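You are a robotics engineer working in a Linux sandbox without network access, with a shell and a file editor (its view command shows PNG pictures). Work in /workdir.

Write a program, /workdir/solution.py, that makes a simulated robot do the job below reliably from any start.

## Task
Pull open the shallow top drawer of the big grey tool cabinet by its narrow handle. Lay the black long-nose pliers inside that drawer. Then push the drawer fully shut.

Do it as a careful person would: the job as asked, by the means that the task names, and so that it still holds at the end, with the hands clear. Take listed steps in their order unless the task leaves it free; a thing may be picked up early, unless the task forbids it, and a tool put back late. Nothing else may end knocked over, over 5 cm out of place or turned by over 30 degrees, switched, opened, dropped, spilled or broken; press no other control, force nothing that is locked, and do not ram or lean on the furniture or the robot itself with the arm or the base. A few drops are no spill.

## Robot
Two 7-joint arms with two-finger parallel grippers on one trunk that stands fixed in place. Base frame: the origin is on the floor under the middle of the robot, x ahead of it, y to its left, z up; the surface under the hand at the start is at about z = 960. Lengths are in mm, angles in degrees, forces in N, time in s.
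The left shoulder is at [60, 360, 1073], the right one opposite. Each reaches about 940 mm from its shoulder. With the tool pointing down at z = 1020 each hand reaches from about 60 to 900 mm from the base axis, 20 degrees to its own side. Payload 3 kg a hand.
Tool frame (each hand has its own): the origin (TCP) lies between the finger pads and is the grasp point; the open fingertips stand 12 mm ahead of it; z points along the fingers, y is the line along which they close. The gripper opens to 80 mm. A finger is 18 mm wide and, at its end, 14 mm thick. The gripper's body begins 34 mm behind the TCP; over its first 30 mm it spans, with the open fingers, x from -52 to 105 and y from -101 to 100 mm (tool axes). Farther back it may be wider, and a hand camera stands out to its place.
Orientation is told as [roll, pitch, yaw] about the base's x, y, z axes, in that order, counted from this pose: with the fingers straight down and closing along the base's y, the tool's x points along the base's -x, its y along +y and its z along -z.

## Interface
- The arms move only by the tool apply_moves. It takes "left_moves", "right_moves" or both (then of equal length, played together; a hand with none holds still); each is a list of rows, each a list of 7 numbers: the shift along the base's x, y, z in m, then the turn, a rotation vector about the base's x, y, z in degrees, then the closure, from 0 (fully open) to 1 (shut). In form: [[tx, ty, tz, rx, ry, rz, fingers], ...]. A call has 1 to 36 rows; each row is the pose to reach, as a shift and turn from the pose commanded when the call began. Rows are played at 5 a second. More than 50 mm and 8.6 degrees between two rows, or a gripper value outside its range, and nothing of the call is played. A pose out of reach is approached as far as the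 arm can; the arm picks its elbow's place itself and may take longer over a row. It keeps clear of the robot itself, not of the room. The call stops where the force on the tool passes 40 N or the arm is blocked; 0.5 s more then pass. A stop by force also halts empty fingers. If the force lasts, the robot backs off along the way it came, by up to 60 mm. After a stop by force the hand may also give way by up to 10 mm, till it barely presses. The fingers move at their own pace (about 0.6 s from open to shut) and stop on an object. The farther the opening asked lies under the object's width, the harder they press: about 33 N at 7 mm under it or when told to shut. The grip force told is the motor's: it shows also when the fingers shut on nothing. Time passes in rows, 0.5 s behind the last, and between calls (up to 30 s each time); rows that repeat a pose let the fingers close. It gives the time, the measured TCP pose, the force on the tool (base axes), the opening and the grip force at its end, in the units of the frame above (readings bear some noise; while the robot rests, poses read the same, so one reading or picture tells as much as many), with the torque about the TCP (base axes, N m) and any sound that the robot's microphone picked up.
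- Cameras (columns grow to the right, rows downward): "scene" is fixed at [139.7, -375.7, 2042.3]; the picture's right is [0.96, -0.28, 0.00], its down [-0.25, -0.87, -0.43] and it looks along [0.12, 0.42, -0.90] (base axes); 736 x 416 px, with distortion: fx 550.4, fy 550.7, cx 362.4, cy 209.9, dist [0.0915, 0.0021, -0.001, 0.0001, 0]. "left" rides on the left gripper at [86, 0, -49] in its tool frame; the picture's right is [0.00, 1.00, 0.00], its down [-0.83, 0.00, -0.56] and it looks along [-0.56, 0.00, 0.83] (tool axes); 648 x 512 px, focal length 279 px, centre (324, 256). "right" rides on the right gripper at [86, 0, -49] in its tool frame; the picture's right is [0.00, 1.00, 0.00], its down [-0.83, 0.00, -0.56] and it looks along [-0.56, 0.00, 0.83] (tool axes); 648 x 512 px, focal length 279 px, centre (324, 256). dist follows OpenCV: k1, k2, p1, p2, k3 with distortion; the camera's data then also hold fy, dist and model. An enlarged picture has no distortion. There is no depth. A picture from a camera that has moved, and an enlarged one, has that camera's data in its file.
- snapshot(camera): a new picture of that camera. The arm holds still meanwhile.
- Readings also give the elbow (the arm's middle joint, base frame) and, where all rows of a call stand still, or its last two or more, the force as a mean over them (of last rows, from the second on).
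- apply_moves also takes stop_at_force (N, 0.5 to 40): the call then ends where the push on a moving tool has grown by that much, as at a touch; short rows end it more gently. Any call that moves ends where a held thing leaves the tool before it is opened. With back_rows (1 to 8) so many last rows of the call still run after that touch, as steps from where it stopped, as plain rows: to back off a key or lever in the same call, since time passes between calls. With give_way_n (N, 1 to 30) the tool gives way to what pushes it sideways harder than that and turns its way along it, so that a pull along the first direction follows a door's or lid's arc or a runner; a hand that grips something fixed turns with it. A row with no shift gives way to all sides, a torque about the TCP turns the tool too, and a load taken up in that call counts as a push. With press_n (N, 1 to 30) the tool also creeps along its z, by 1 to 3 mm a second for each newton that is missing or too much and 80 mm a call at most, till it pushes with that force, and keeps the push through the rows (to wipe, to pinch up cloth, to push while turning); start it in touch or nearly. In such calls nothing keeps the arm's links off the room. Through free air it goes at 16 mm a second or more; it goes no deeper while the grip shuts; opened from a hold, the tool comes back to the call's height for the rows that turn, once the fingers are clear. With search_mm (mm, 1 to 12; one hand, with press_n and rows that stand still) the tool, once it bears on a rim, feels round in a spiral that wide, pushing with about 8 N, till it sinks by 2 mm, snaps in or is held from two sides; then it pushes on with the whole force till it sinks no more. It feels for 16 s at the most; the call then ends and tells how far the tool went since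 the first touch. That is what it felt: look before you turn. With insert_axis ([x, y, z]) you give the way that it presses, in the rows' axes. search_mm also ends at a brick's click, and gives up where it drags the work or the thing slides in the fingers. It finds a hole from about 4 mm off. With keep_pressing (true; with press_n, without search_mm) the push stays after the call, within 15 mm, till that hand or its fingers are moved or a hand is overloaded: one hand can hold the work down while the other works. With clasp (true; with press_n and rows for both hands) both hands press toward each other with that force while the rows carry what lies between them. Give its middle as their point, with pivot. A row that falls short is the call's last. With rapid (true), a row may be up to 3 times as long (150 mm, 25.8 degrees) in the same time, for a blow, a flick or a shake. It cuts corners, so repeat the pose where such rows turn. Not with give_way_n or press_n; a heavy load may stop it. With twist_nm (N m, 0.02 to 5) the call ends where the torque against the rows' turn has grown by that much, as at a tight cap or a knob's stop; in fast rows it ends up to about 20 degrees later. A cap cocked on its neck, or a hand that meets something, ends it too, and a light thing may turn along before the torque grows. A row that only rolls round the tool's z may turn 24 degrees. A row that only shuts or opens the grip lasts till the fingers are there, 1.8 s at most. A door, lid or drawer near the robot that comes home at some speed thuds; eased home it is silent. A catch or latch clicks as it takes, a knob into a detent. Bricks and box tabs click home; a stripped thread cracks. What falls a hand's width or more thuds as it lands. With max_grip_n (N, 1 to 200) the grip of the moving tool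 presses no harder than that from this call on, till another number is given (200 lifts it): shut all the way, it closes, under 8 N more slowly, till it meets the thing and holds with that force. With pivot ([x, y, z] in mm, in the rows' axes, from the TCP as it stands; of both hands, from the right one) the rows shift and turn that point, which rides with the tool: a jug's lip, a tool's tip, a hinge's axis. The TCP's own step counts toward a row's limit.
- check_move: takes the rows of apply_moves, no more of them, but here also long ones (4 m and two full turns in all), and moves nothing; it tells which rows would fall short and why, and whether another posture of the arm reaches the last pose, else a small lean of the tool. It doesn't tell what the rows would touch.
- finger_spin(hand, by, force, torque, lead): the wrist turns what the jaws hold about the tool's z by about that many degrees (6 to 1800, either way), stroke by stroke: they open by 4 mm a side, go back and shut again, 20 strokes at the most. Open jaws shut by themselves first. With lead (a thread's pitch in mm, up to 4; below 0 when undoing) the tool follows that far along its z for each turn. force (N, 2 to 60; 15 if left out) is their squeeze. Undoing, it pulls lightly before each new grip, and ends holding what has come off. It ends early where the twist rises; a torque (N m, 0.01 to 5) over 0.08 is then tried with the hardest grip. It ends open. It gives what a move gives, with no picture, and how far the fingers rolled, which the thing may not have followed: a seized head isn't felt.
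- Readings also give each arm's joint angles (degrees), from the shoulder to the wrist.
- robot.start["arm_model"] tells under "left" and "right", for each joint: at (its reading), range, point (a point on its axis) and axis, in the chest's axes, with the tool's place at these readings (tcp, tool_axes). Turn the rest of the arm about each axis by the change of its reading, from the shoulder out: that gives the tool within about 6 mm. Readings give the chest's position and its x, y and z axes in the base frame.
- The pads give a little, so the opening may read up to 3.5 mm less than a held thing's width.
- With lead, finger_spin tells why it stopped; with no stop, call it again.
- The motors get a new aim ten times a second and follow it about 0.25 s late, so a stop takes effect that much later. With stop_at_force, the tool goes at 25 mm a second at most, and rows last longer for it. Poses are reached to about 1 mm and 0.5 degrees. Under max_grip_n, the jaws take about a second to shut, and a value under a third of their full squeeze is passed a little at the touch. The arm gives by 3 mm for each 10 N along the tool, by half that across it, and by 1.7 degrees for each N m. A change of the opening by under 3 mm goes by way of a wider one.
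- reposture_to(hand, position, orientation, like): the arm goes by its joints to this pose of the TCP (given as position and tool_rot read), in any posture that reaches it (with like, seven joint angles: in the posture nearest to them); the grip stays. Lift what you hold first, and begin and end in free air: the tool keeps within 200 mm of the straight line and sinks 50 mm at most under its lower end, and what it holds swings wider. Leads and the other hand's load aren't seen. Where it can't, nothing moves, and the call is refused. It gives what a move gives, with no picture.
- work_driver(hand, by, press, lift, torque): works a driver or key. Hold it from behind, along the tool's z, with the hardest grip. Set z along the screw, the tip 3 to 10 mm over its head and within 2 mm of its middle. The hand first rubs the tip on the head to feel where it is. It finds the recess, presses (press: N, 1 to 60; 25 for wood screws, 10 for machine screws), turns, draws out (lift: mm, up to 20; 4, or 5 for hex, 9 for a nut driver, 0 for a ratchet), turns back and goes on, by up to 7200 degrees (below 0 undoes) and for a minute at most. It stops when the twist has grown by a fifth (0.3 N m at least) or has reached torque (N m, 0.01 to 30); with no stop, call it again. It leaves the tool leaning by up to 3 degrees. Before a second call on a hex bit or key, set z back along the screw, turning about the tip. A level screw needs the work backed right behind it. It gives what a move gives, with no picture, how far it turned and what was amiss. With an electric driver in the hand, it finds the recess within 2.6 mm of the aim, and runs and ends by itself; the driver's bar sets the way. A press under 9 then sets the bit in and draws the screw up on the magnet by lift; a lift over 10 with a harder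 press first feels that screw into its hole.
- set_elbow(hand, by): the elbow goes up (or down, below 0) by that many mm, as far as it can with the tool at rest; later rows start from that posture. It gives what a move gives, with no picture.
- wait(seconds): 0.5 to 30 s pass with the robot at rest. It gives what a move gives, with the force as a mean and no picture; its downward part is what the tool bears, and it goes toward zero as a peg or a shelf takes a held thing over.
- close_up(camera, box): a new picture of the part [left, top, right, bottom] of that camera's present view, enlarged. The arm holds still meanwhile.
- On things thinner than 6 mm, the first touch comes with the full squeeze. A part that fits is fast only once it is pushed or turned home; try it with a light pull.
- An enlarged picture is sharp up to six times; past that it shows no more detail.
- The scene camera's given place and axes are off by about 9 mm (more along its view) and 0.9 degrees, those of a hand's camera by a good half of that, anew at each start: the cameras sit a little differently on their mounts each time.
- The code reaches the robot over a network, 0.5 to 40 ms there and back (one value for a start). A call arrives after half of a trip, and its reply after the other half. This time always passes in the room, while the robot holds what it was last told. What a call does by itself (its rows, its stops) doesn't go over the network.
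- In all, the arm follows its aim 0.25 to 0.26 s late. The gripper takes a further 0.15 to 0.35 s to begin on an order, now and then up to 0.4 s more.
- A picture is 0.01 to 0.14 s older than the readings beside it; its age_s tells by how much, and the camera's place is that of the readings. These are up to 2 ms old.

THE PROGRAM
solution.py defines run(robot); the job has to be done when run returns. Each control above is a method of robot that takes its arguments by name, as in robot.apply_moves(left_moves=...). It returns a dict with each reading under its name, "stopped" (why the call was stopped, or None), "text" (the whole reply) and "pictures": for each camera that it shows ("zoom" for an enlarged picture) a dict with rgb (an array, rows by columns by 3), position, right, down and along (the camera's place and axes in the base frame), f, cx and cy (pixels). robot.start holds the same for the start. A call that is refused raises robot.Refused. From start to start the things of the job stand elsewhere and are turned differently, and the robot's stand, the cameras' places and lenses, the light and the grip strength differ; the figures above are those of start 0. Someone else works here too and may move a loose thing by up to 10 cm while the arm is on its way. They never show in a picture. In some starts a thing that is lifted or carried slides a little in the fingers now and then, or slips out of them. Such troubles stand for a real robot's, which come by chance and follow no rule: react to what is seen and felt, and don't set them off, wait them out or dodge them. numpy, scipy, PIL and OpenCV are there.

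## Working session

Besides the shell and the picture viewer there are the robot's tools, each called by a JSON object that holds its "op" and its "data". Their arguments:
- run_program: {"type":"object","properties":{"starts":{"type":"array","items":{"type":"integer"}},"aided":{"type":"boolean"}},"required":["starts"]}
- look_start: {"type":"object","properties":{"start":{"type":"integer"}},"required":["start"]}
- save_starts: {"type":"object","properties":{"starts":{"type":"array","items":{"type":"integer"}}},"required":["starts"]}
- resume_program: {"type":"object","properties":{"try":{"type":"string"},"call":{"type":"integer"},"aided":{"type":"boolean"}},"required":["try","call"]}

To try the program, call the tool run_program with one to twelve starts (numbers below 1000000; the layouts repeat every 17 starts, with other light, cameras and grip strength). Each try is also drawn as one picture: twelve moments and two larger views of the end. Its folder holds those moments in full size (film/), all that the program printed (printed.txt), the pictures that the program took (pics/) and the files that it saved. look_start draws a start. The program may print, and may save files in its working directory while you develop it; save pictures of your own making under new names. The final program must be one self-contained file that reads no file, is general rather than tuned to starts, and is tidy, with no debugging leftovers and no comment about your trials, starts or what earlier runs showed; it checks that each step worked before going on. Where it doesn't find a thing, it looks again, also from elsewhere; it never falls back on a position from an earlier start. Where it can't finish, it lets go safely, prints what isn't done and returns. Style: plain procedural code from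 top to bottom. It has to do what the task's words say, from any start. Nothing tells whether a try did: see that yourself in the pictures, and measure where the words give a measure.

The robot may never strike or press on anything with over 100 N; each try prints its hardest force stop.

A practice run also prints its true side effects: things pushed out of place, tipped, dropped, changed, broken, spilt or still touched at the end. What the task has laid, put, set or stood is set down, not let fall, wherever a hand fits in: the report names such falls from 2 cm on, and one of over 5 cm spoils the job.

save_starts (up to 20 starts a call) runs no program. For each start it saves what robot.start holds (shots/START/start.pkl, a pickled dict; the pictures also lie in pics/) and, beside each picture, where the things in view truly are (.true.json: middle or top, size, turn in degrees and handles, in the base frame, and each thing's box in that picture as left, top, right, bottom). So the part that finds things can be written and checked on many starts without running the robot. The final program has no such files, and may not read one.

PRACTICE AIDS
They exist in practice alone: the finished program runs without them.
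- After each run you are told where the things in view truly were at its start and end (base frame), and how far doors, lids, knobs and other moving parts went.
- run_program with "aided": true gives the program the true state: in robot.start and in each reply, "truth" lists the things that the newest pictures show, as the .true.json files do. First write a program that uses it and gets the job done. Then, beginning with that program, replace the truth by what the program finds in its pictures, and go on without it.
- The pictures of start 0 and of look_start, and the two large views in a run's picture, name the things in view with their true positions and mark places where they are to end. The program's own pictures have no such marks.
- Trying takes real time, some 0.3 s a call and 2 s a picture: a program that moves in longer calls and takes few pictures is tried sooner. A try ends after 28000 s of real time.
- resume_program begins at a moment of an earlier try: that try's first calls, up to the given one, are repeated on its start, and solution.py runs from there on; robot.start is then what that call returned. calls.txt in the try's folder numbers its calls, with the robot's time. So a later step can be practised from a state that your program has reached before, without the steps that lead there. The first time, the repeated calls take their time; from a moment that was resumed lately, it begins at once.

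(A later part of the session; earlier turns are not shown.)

View /workdir/pics/m0.png

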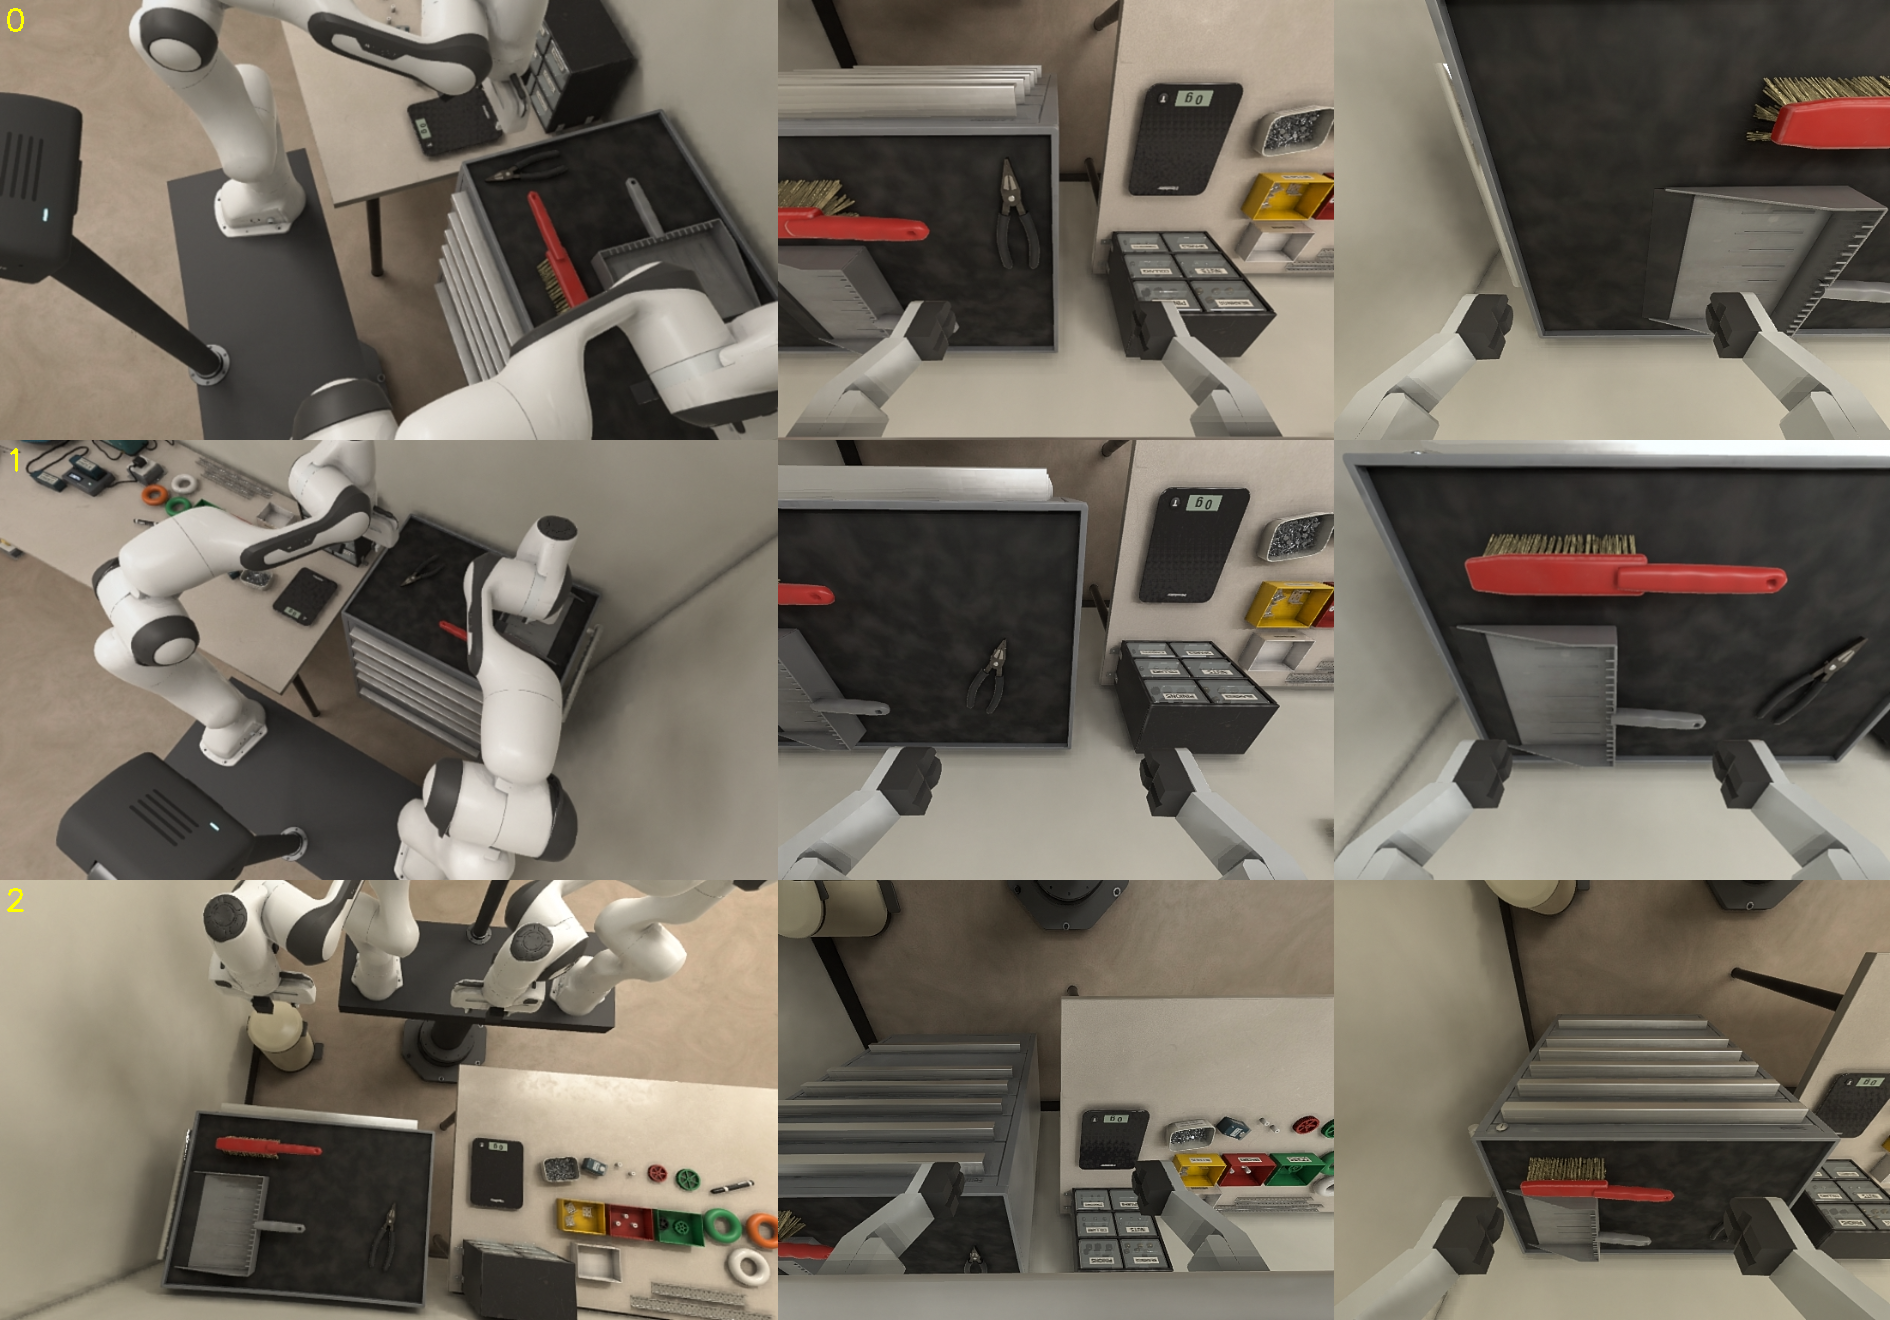

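View /workdir/pics/m3.png

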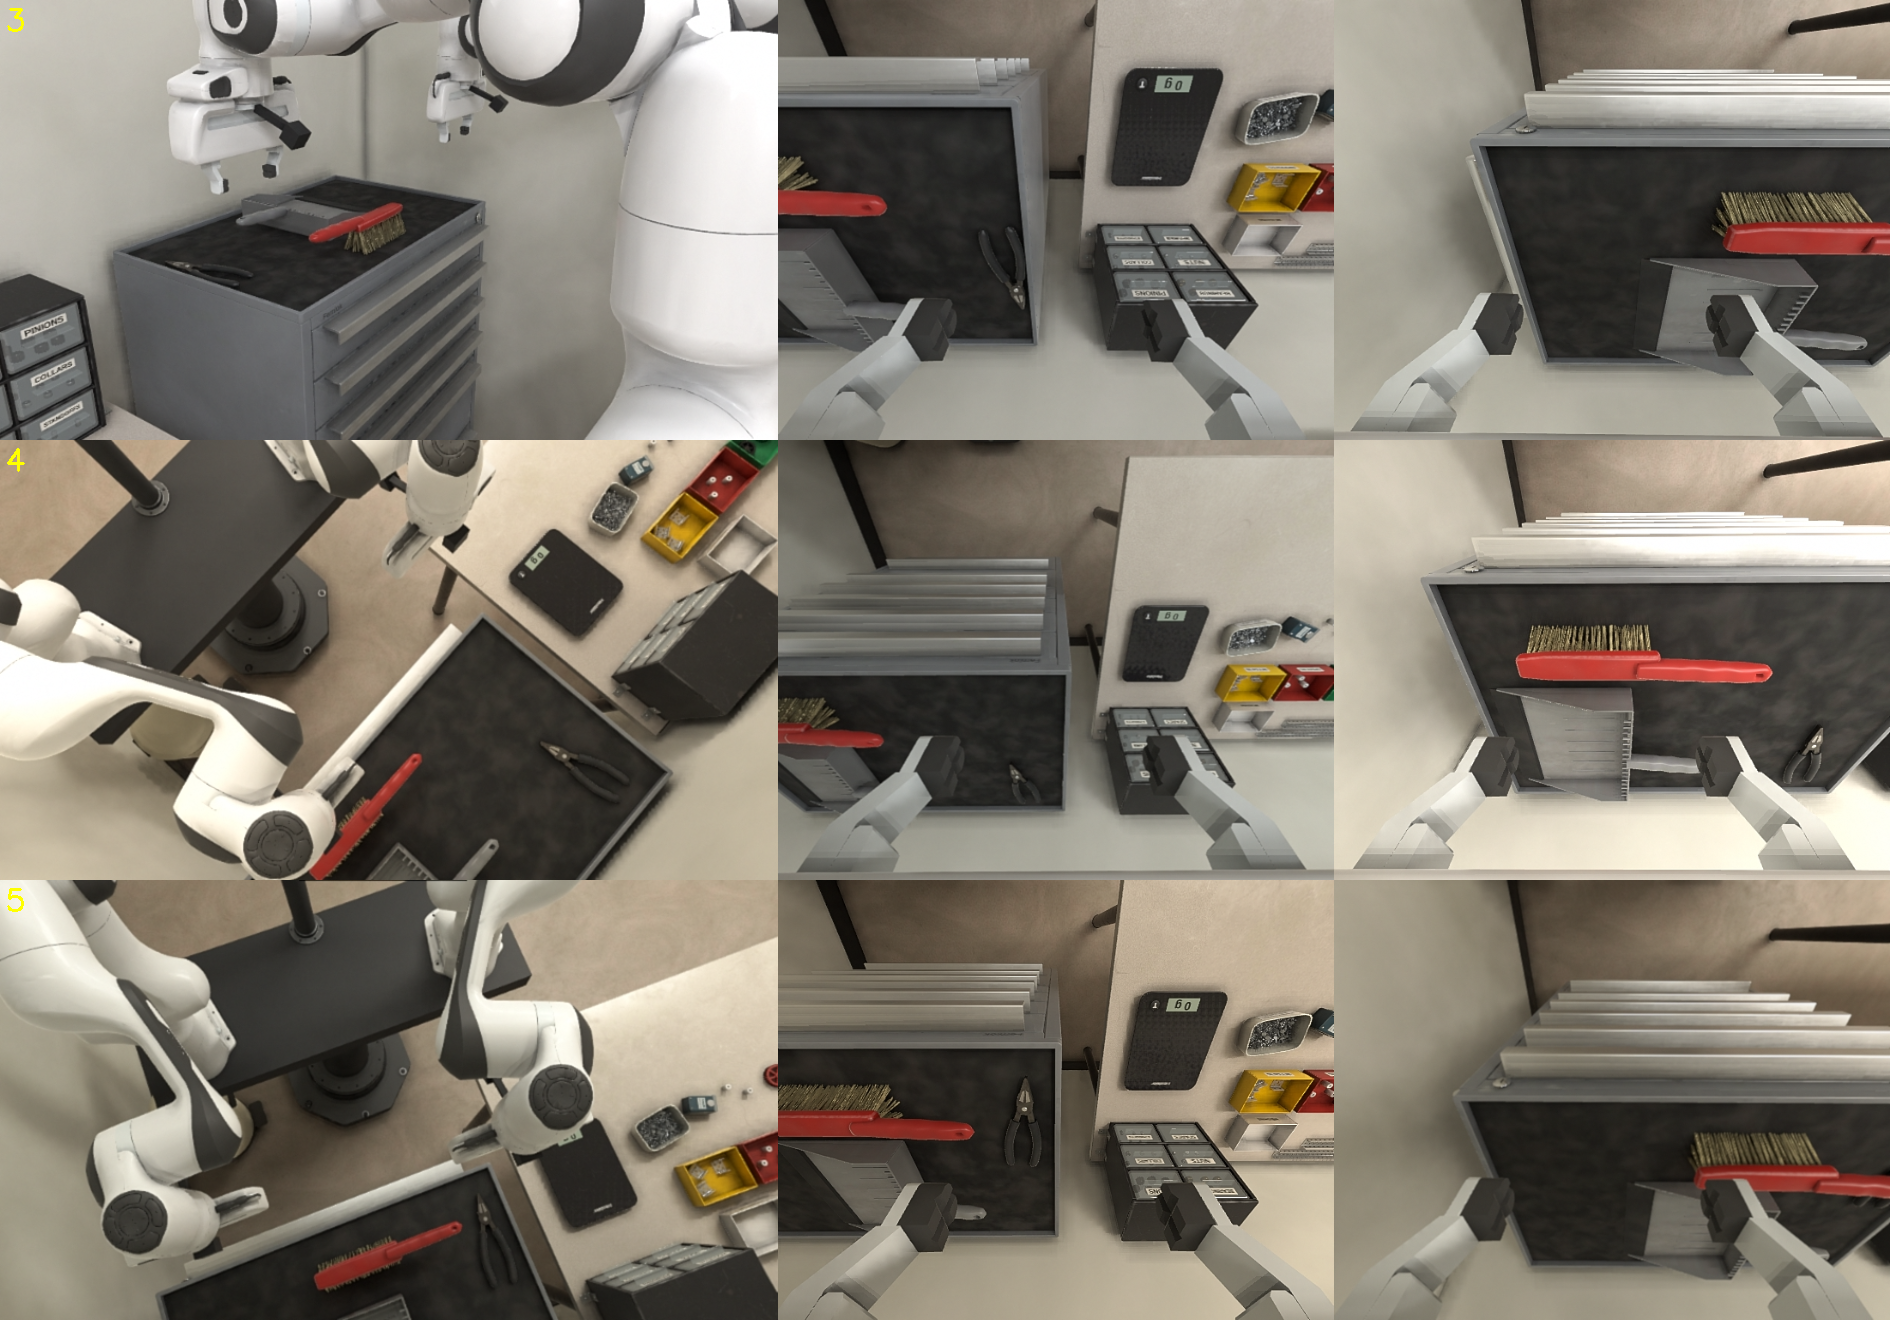

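View /workdir/pics/m6.png

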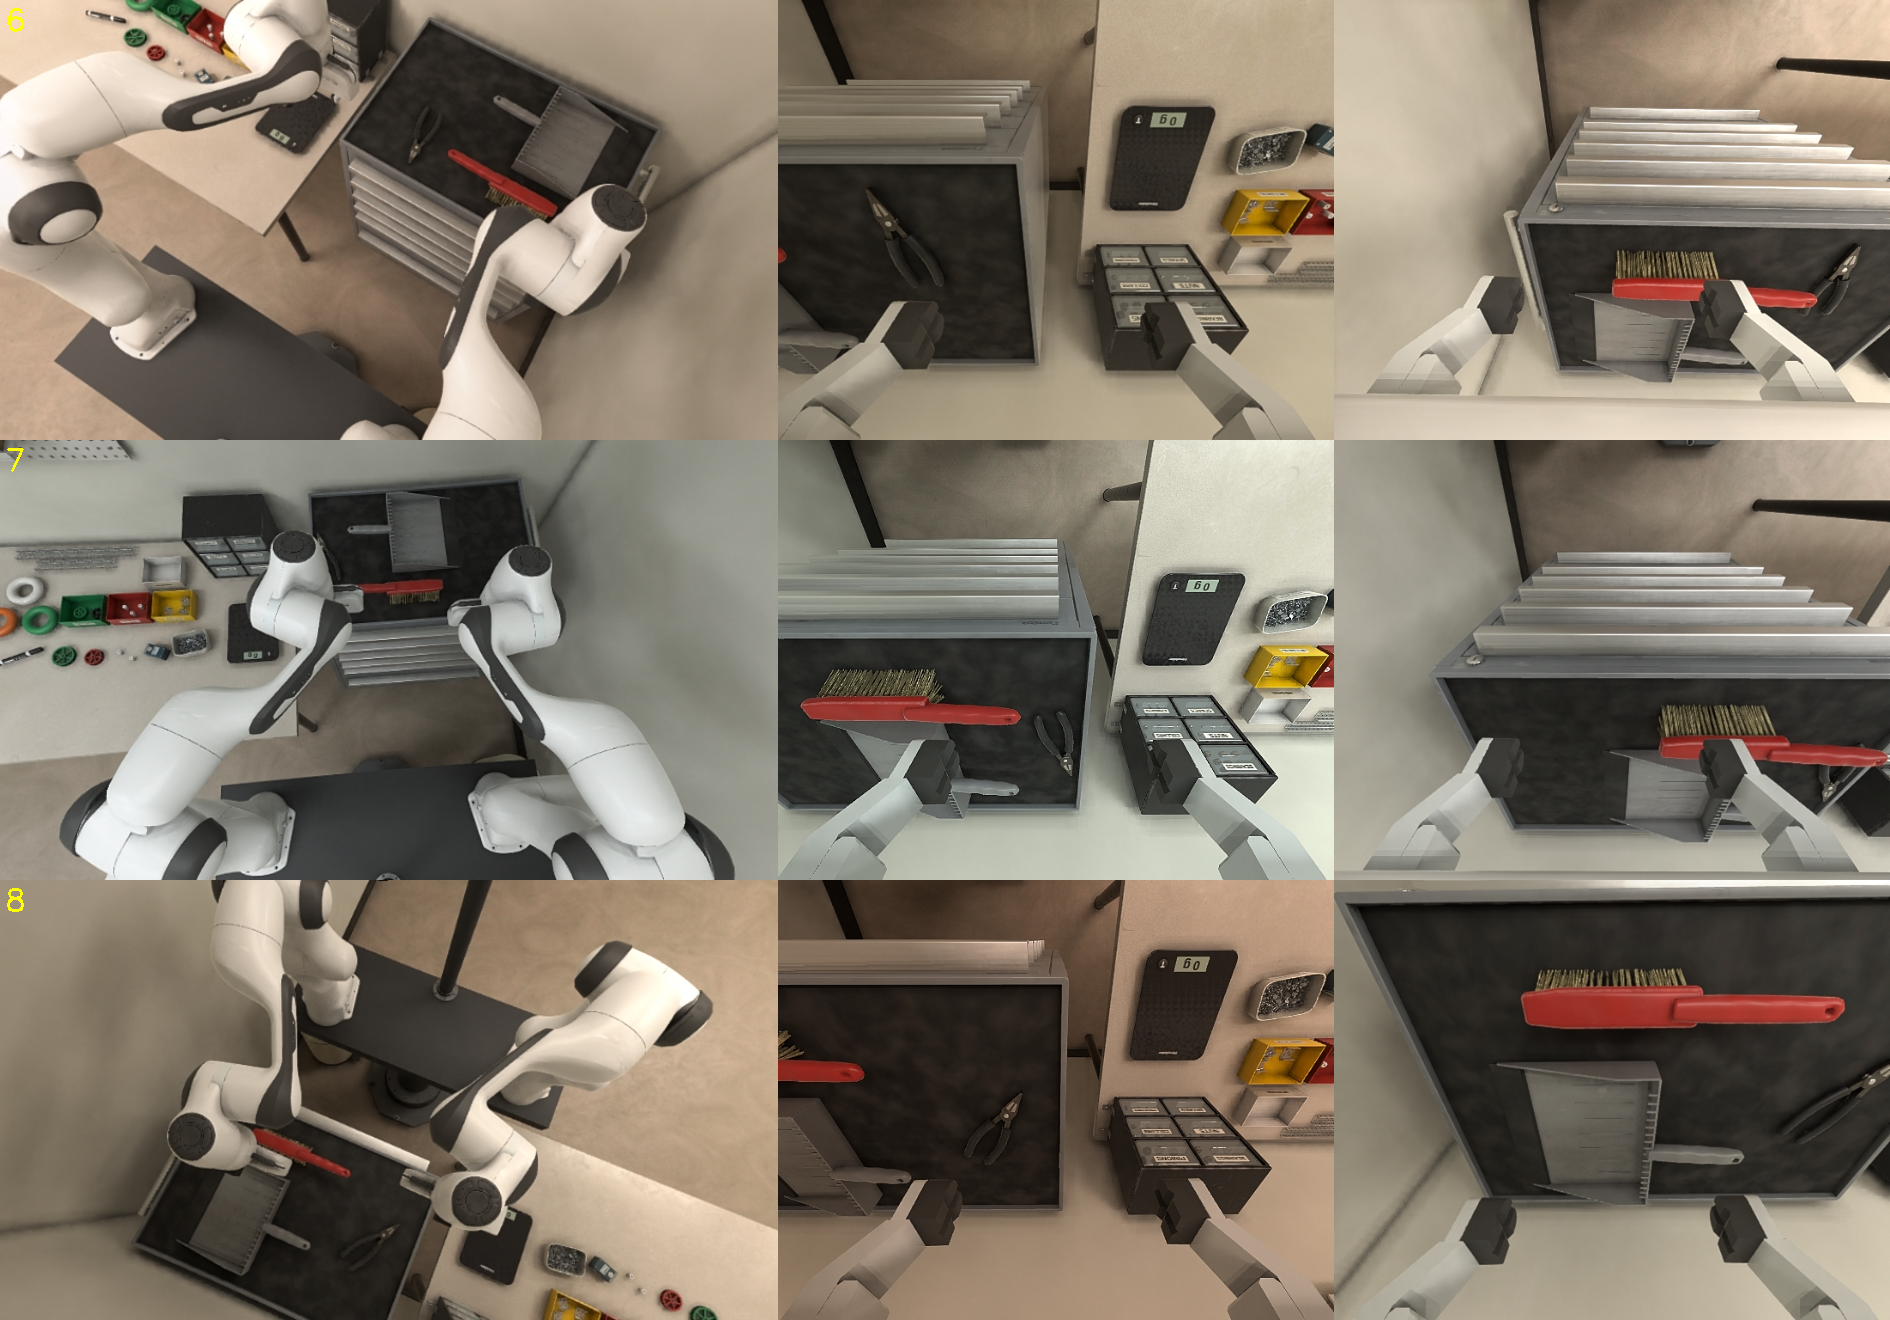

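View /workdir/pics/m9.png

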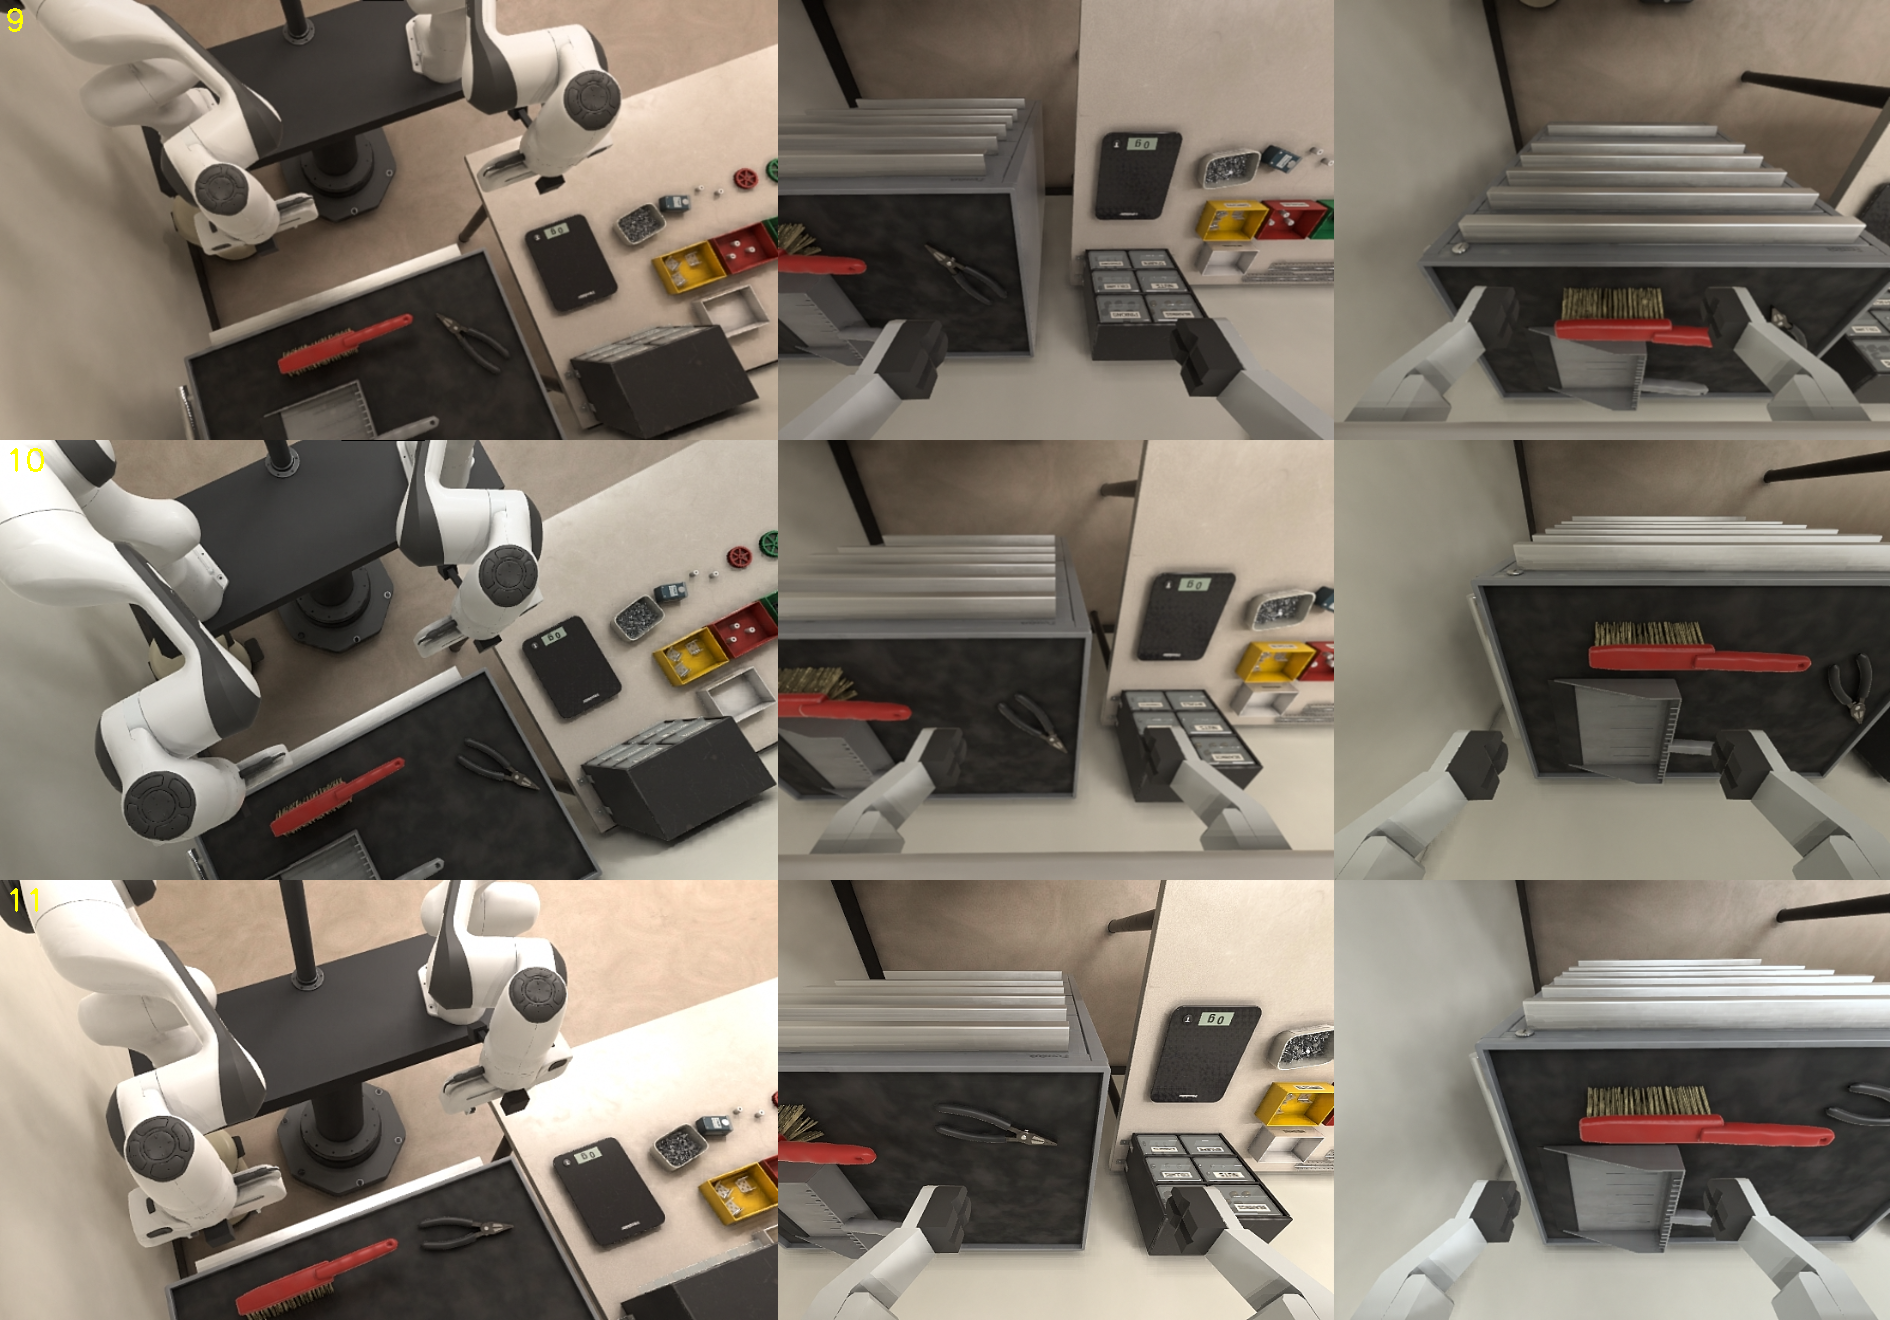

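View /workdir/pics/m12.png

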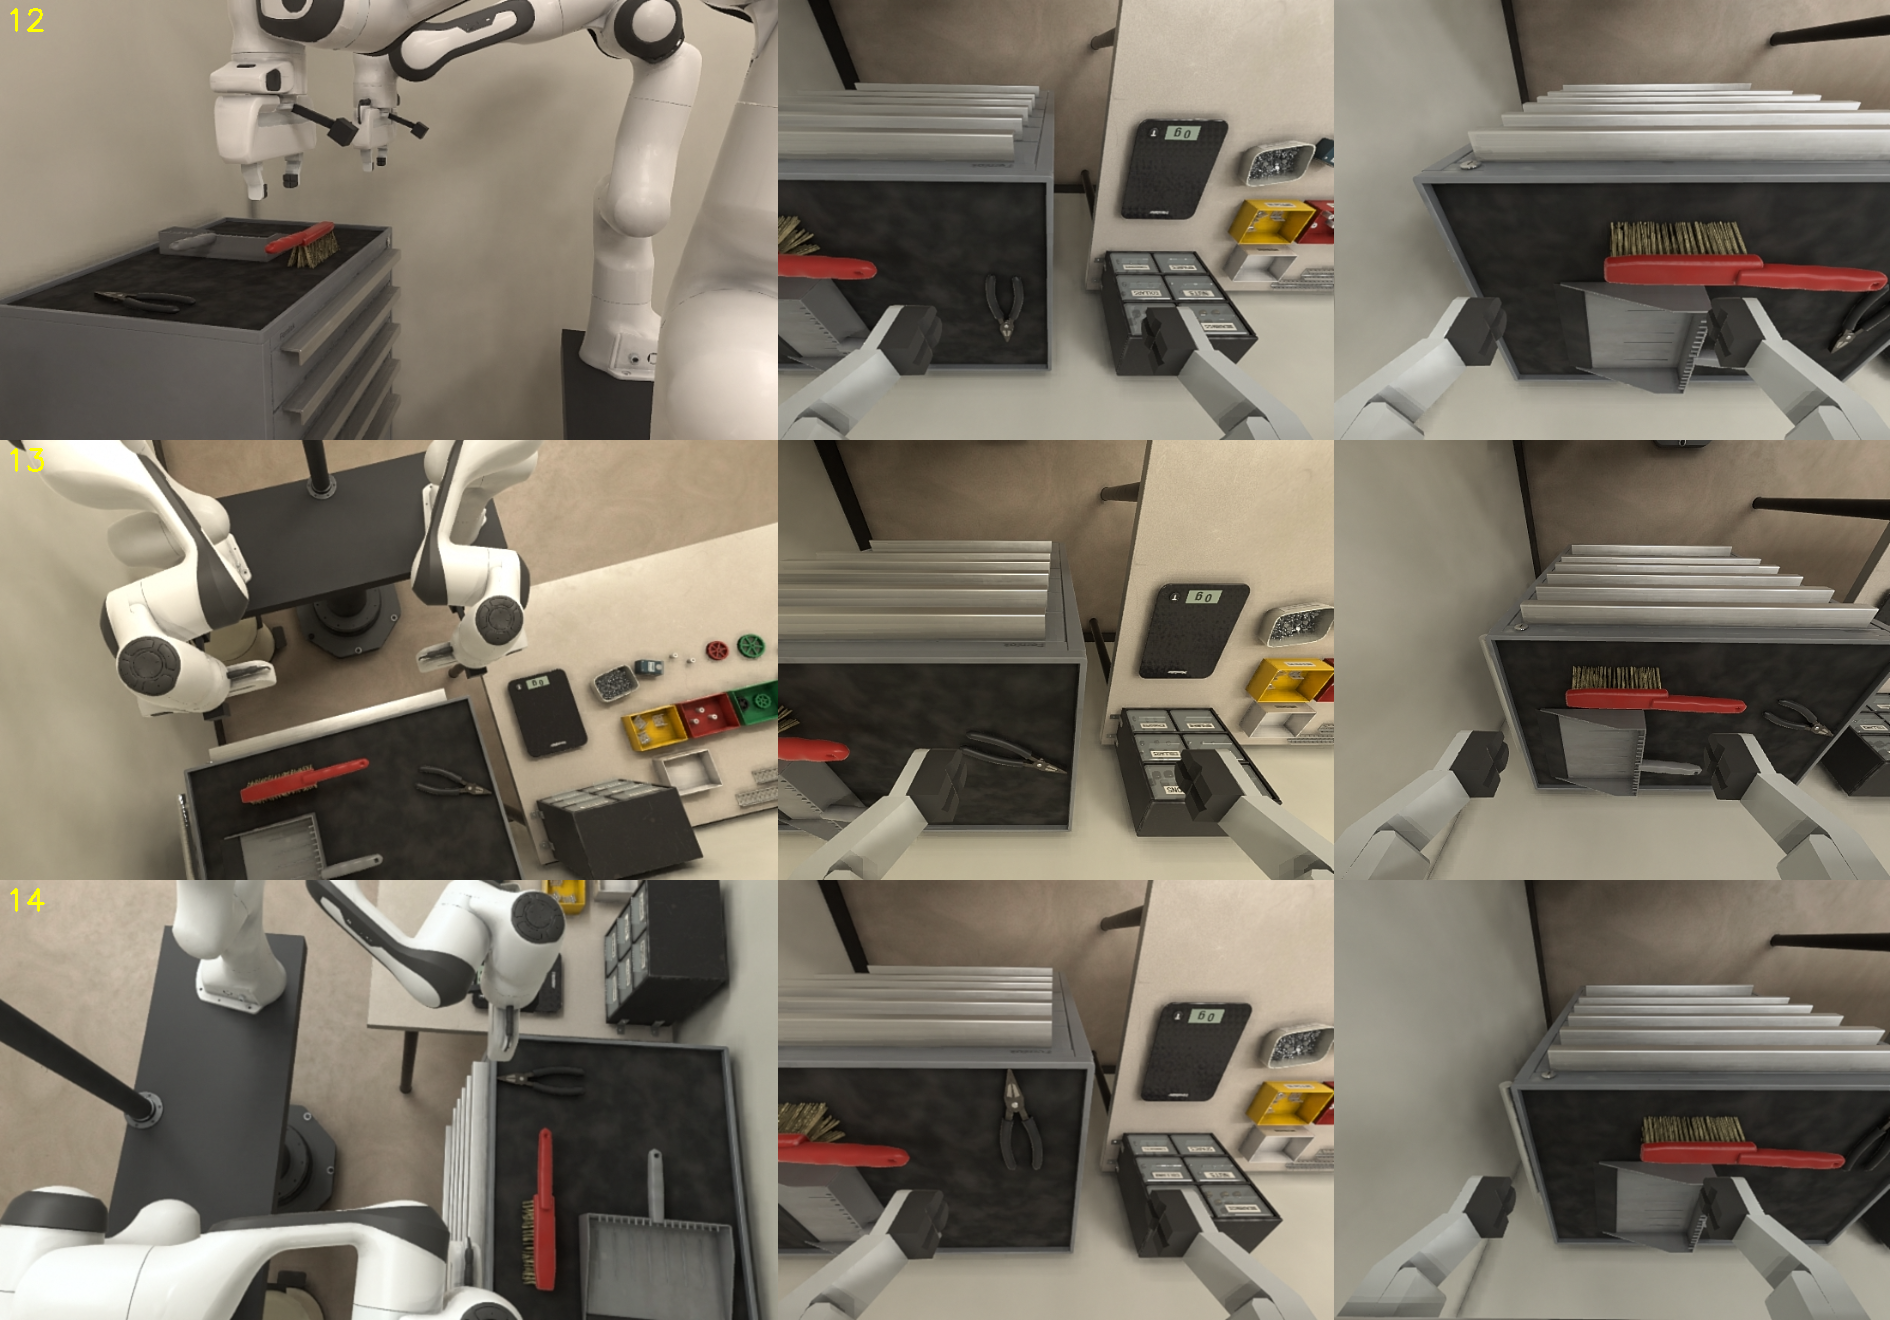

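View /workdir/pics/m15.png

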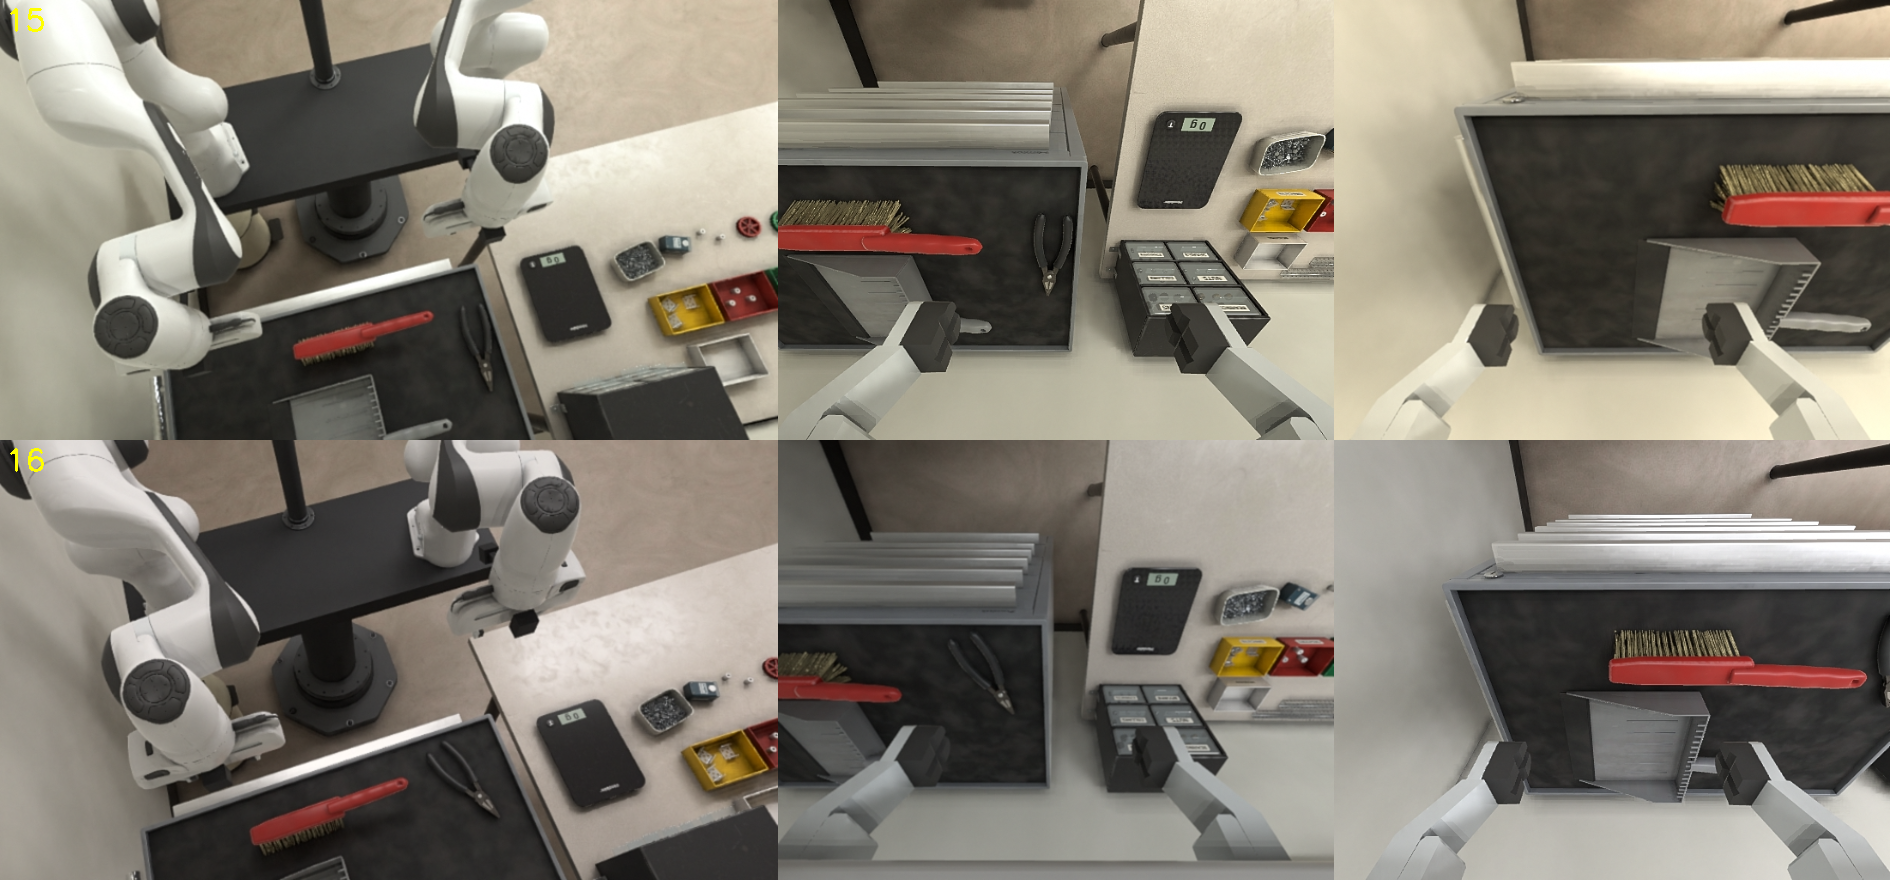

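```bash
cd /workdir; cat > solution.py <<'E'
import numpy as np, pickle
def run(robot):
    r=robot.close_up(camera='scene',box=[240,280,360,400])
    print(r['text'])
    print({k:v for k,v in r['pictures']['zoom'].items() if k!='rgb'}, r['pictures']['zoom']['rgb'].shape)
    r=robot.close_up(camera='scene',box=[200,200,420,416])
    r=robot.close_up(camera='left',box=[180,280,340,420])
    print({k:v for k,v in r['pictures']['zoom'].items() if k!='rgb'}, r['pictures']['zoom']['rgb'].shape)
    r=robot.apply_moves(left_moves=[[0,0,0.01,0,0,0,0]])
    print(r['text']); print(r.keys(), r['pictures'].keys())
    r=robot.check_move(left_moves=[[0.5,0,0.01,0,0,0,0]])
    print(r)
    print([m for m in dir(robot) if not m.startswith('_')])
E
```

```text
(no output)
```

{"op": "run_program", "data": {"starts": [12], "aided": true}}

```text
start 12: the program ran to its end; ended at 1 s after 5 calls; force stops 0; side effects: none; picture: runs/002_start12/film.png
truly, at the start (base frame, mm): top tool cabinet drawer middle [701.0, -130.0, 872.0], slid to 0.0 (shut 0.0, open 375.0); long-nose pliers middle [821.0, 121.0, 966.0], turned -4.0 degrees; hand brush middle [660.0, -129.0, 999.0], turned -90.0 degrees; pliers handle middle [813.0, 144.0, 966.0], turned to -0.0 degrees (shut 0.0, open 30.0); dustpan middle [860.0, -179.0, 992.0], turned -90.0 degrees; second tool cabinet drawer middle [701.0, -130.0, 779.0], slid to 0.0 (shut 0.0, open 375.0)
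truly, at the end (base frame, mm): top tool cabinet drawer middle [701.0, -130.0, 872.0], slid to 0.0 (shut 0.0, open 375.0); long-nose pliers middle [821.0, 121.0, 966.0], turned -4.0 degrees; hand brush middle [660.0, -129.0, 999.0], turned -90.0 degrees; pliers handle middle [813.0, 144.0, 966.0], turned to -0.0 degrees (shut 0.0, open 30.0); dustpan middle [860.0, -179.0, 992.0], turned -90.0 degrees; second tool cabinet drawer middle [701.0, -130.0, 779.0], slid to 0.0 (shut 0.0, open 375.0)
truly, parts that move: top tool cabinet drawer slides from 0 (shut) to 375 (open) mm: 0 at the start, 0 to 0 on the way, 0 at the end; pliers handle turns from 0 (shut) to 30 (open) degrees: -0 at the start, -0 to -0 on the way, -0 at the end; second tool cabinet drawer slides from 0 (shut) to 375 (open) mm: 0 at the start, 0 to 0 on the way, 0 at the end
 -0.01]
left_finger_gap: 79.9
left_finger_force: 0.1
left_joint angles: [10.8, -10.0, 6.3, 113.0, 1.1, 76.9, 16.8]
left_elbow: [83.0, 344.3, 1397.6]
right_position: [552.1, -264.3, 1149.7]
right_tool_rot: [0.0, 0.0, 0.0]
right_wrist_force: [0.2, -0.2, 0.7]
right_torque: [0.0, -0.01, -0.02]
right_finger_gap: 79.8
right_finger_force: 0.1
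right_joint angles: [5.6, -10.7, 5.1, 118.9, 1.0, 71.8, 10.2]
right_elbow: [80.3, -352.2, 1397.2]
left joints allow a turn about the tool's z of: [230.0, -100.0]
chest position: [-0.1, -0.0, 1073.0]
chest axes: [[1.0, 0.0, 0.0], [0.0, 1.0, 0.0], [0.0, 0.0, 1.0]]
dict_keys(['stopped', 'text', 'time', 'left_position', 'left_tool_rot', 'left_wrist_force', 'left_torque', 'left_finger_gap', 'left_finger_force', 'left_joint angles', 'left_elbow', 'right_position', 'right_tool_rot', 'right_wrist_force', 'right_torque', 'right_finger_gap', 'right_finger_force', 'right_joint angles', 'right_elbow', "left joints allow a turn about the tool's z of", 'chest position', 'chest axes', 'truth', 'pictures']) dict_keys([])
{'stopped': None, 'text': 'left hand would fall short: row 1 (row 1: the arm is stretched; short by 267.0 mm and 0.0 degrees; no clear posture reaches the last pose from here)', 'left hand would fall short': 'row 1 (row 1: the arm is stretched; short by 267.0 mm and 0.0 degrees; no clear posture reaches the last pose from here)', 'truth': [{'name': 'top tool cabinet drawer', 'centre': [701.0, -130.0, 872.0], 'handles': [[538.0, -130.0, 912.0]], 'moves': 'slides', 'axis': [-1.0, 0.0, 0.0], 'now': 0.0, 'shut_open': [0.0, 375.0]}, {'name': 'long-nose pliers', 'centre': [821.0, 121.0, 966.0], 'size': [175.0, 41.0, 13.0], 'yaw': -4.0, 'tilt': 0, 'foot_top_z': [959.0, 973.0]}, {'name': 'hand brush', 'centre': [660.0, -129.0, 999.0], 'size': [284.0, 36.0, 78.0], 'yaw': -90.0, 'tilt': 0, 'foot_top_z': [960.0, 1038.0], 'handles': [[660.0, -44.0, 1023.0]]}, {'name': 'pliers handle', 'centre': [813.0, 144.0, 966.0], 'moves': 'turns', 'axis': [0.01, 0.0, -1.0], 'pivot': [859.0, 128.0, 960.0], 'now': -0.0, 'shut_open': [0.0, 30.0]}, {'name': 'dustpan', 'centre': [860.0, -179.0, 992.0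], 'size': [343.0, 245.0, 64.0], 'yaw': -90.0, 'tilt': 0, 'foot_top_z': [960.0, 1024.0], 'handles': [[860.0, -60.0, 1009.0]]}, {'name': 'second tool cabinet drawer', 'centre': [701.0, -130.0, 779.0], 'handles': [[538.0, -130.0, 819.0]], 'moves': 'slides', 'axis': [-1.0, 0.0, 0.0], 'now': 0.0, 'shut_open': [0.0, 375.0]}], 'pictures': {}}
['Refused', 'start']
```

```bash
cd /workdir; ls -R runs/002_start12; cat runs/002_start12/calls.txt; head -40 runs/002_start12/printed.txt | cut -c1-400; python3 -c "
import cv2,glob,numpy as np
f=sorted(glob.glob('runs/002_start12/pics/*zoom*.png'));print(f)
ims=[cv2.imread(x) for x in f];print([i.shape for i in ims])
cv2.imwrite('pics/a.png',np.hstack([cv2.resize(i,(int(i.shape[1]*600/i.shape[0]),600)) for i in ims]))"
```

```text
runs/002_start12:
calls.txt
film
film.png
pics
printed.txt
solution.py

runs/002_start12/film:
00_0s.png
01_0s.png
02_0s.png
03_0s.png
04_0s.png
05_0s.png
06_1s.png
07_1s.png
08_1s.png
09_1s.png
10_1s.png
11_1s.png

runs/002_start12/pics:
000_left.json
000_left.png
000_right.json
000_right.png
000_scene.json
000_scene.png
001_zoom.json
001_zoom.png
002_zoom.json
002_zoom.png
003_zoom.json
003_zoom.png
1 0.1 s close_up
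2 0.1 s close_up
3 0.1 s close_up
4 1.4 s apply_moves
5 1.4 s check_move
3.51 times; it has an f, cx and cy of its own
{'position': array([ 205. ,  869. , 1287.7]), 'right': array([-0.9627, -0.2705,  0.    ]), 'down': array([-0.0557,  0.1984, -0.9785]), 'along': array([ 0.2647, -0.9421, -0.2061]), 'f': 1933.3, 'cx': 585.9, 'cy': -245.0, 'age_s': 0.103} (416, 736, 3)
{'position': array([ 457.2,  206.2, 1222.4]), 'right': array([-0.0015,  1.    , -0.0013]), 'down': array([0.8264, 0.002 , 0.563 ]), 'along': array([ 5.630e-01, -2.000e-04, -8.265e-01]), 'f': 1019.8, 'cx': 558.1, 'cy': -87.8, 'age_s': 0.126} (512, 648, 3)
time: 1.4
left_position: [543.4, 205.8, 1184.9]
left_tool_rot: [0.0, 0.0, 0.0]
left_wrist_force: [-0.3, 0.3, -0.8]
left_torque: [0.04, -0.01, -0.01]
left_finger_gap: 79.9
left_finger_force: 0.1
left_joint angles: [10.8, -10.0, 6.3, 113.0, 1.1, 76.9, 16.8]
left_elbow: [83.0, 344.3, 1397.6]
right_position: [552.1, -264.3, 1149.7]
right_tool_rot: [0.0, 0.0, 0.0]
right_wrist_force: [0.2, -0.2, 0.7]
right_torque: [0.0, -0.01, -0.02]
right_finger_gap: 79.8
right_finger_force: 0.1
right_joint angles: [5.6, -10.7, 5.1, 118.9, 1.0, 71.8, 10.2]
right_elbow: [80.3, -352.2, 1397.2]
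left joints allow a turn about the tool's z of: [230.0, -100.0]
chest position: [-0.1, -0.0, 1073.0]
chest axes: [[1.0, 0.0, 0.0], [0.0, 1.0, 0.0], [0.0, 0.0, 1.0]]
dict_keys(['stopped', 'text', 'time', 'left_position', 'left_tool_rot', 'left_wrist_force', 'left_torque', 'left_finger_gap', 'left_finger_force', 'left_joint angles', 'left_elbow', 'right_position', 'right_tool_rot', 'right_wrist_force', 'right_torque', 'right_finger_gap', 'right_finger_force', 'right_joint angles', 'right_elbow', "left joints allow a turn about the tool's z of", 'chest position'
{'stopped': None, 'text': 'left hand would fall short: row 1 (row 1: the arm is stretched; short by 267.0 mm and 0.0 degrees; no clear posture reaches the last pose from here)', 'left hand would fall short': 'row 1 (row 1: the arm is stretched; short by 267.0 mm and 0.0 degrees; no clear posture reaches the last pose from here)', 'truth': [{'name': 'top tool cabinet drawer', 'centre': [701.0, -130
['Refused', 'start']
['runs/002_start12/pics/001_zoom.png', 'runs/002_start12/pics/002_zoom.png', 'runs/002_start12/pics/003_zoom.png']
[(416, 736, 3), (416, 736, 3), (512, 648, 3)]
```

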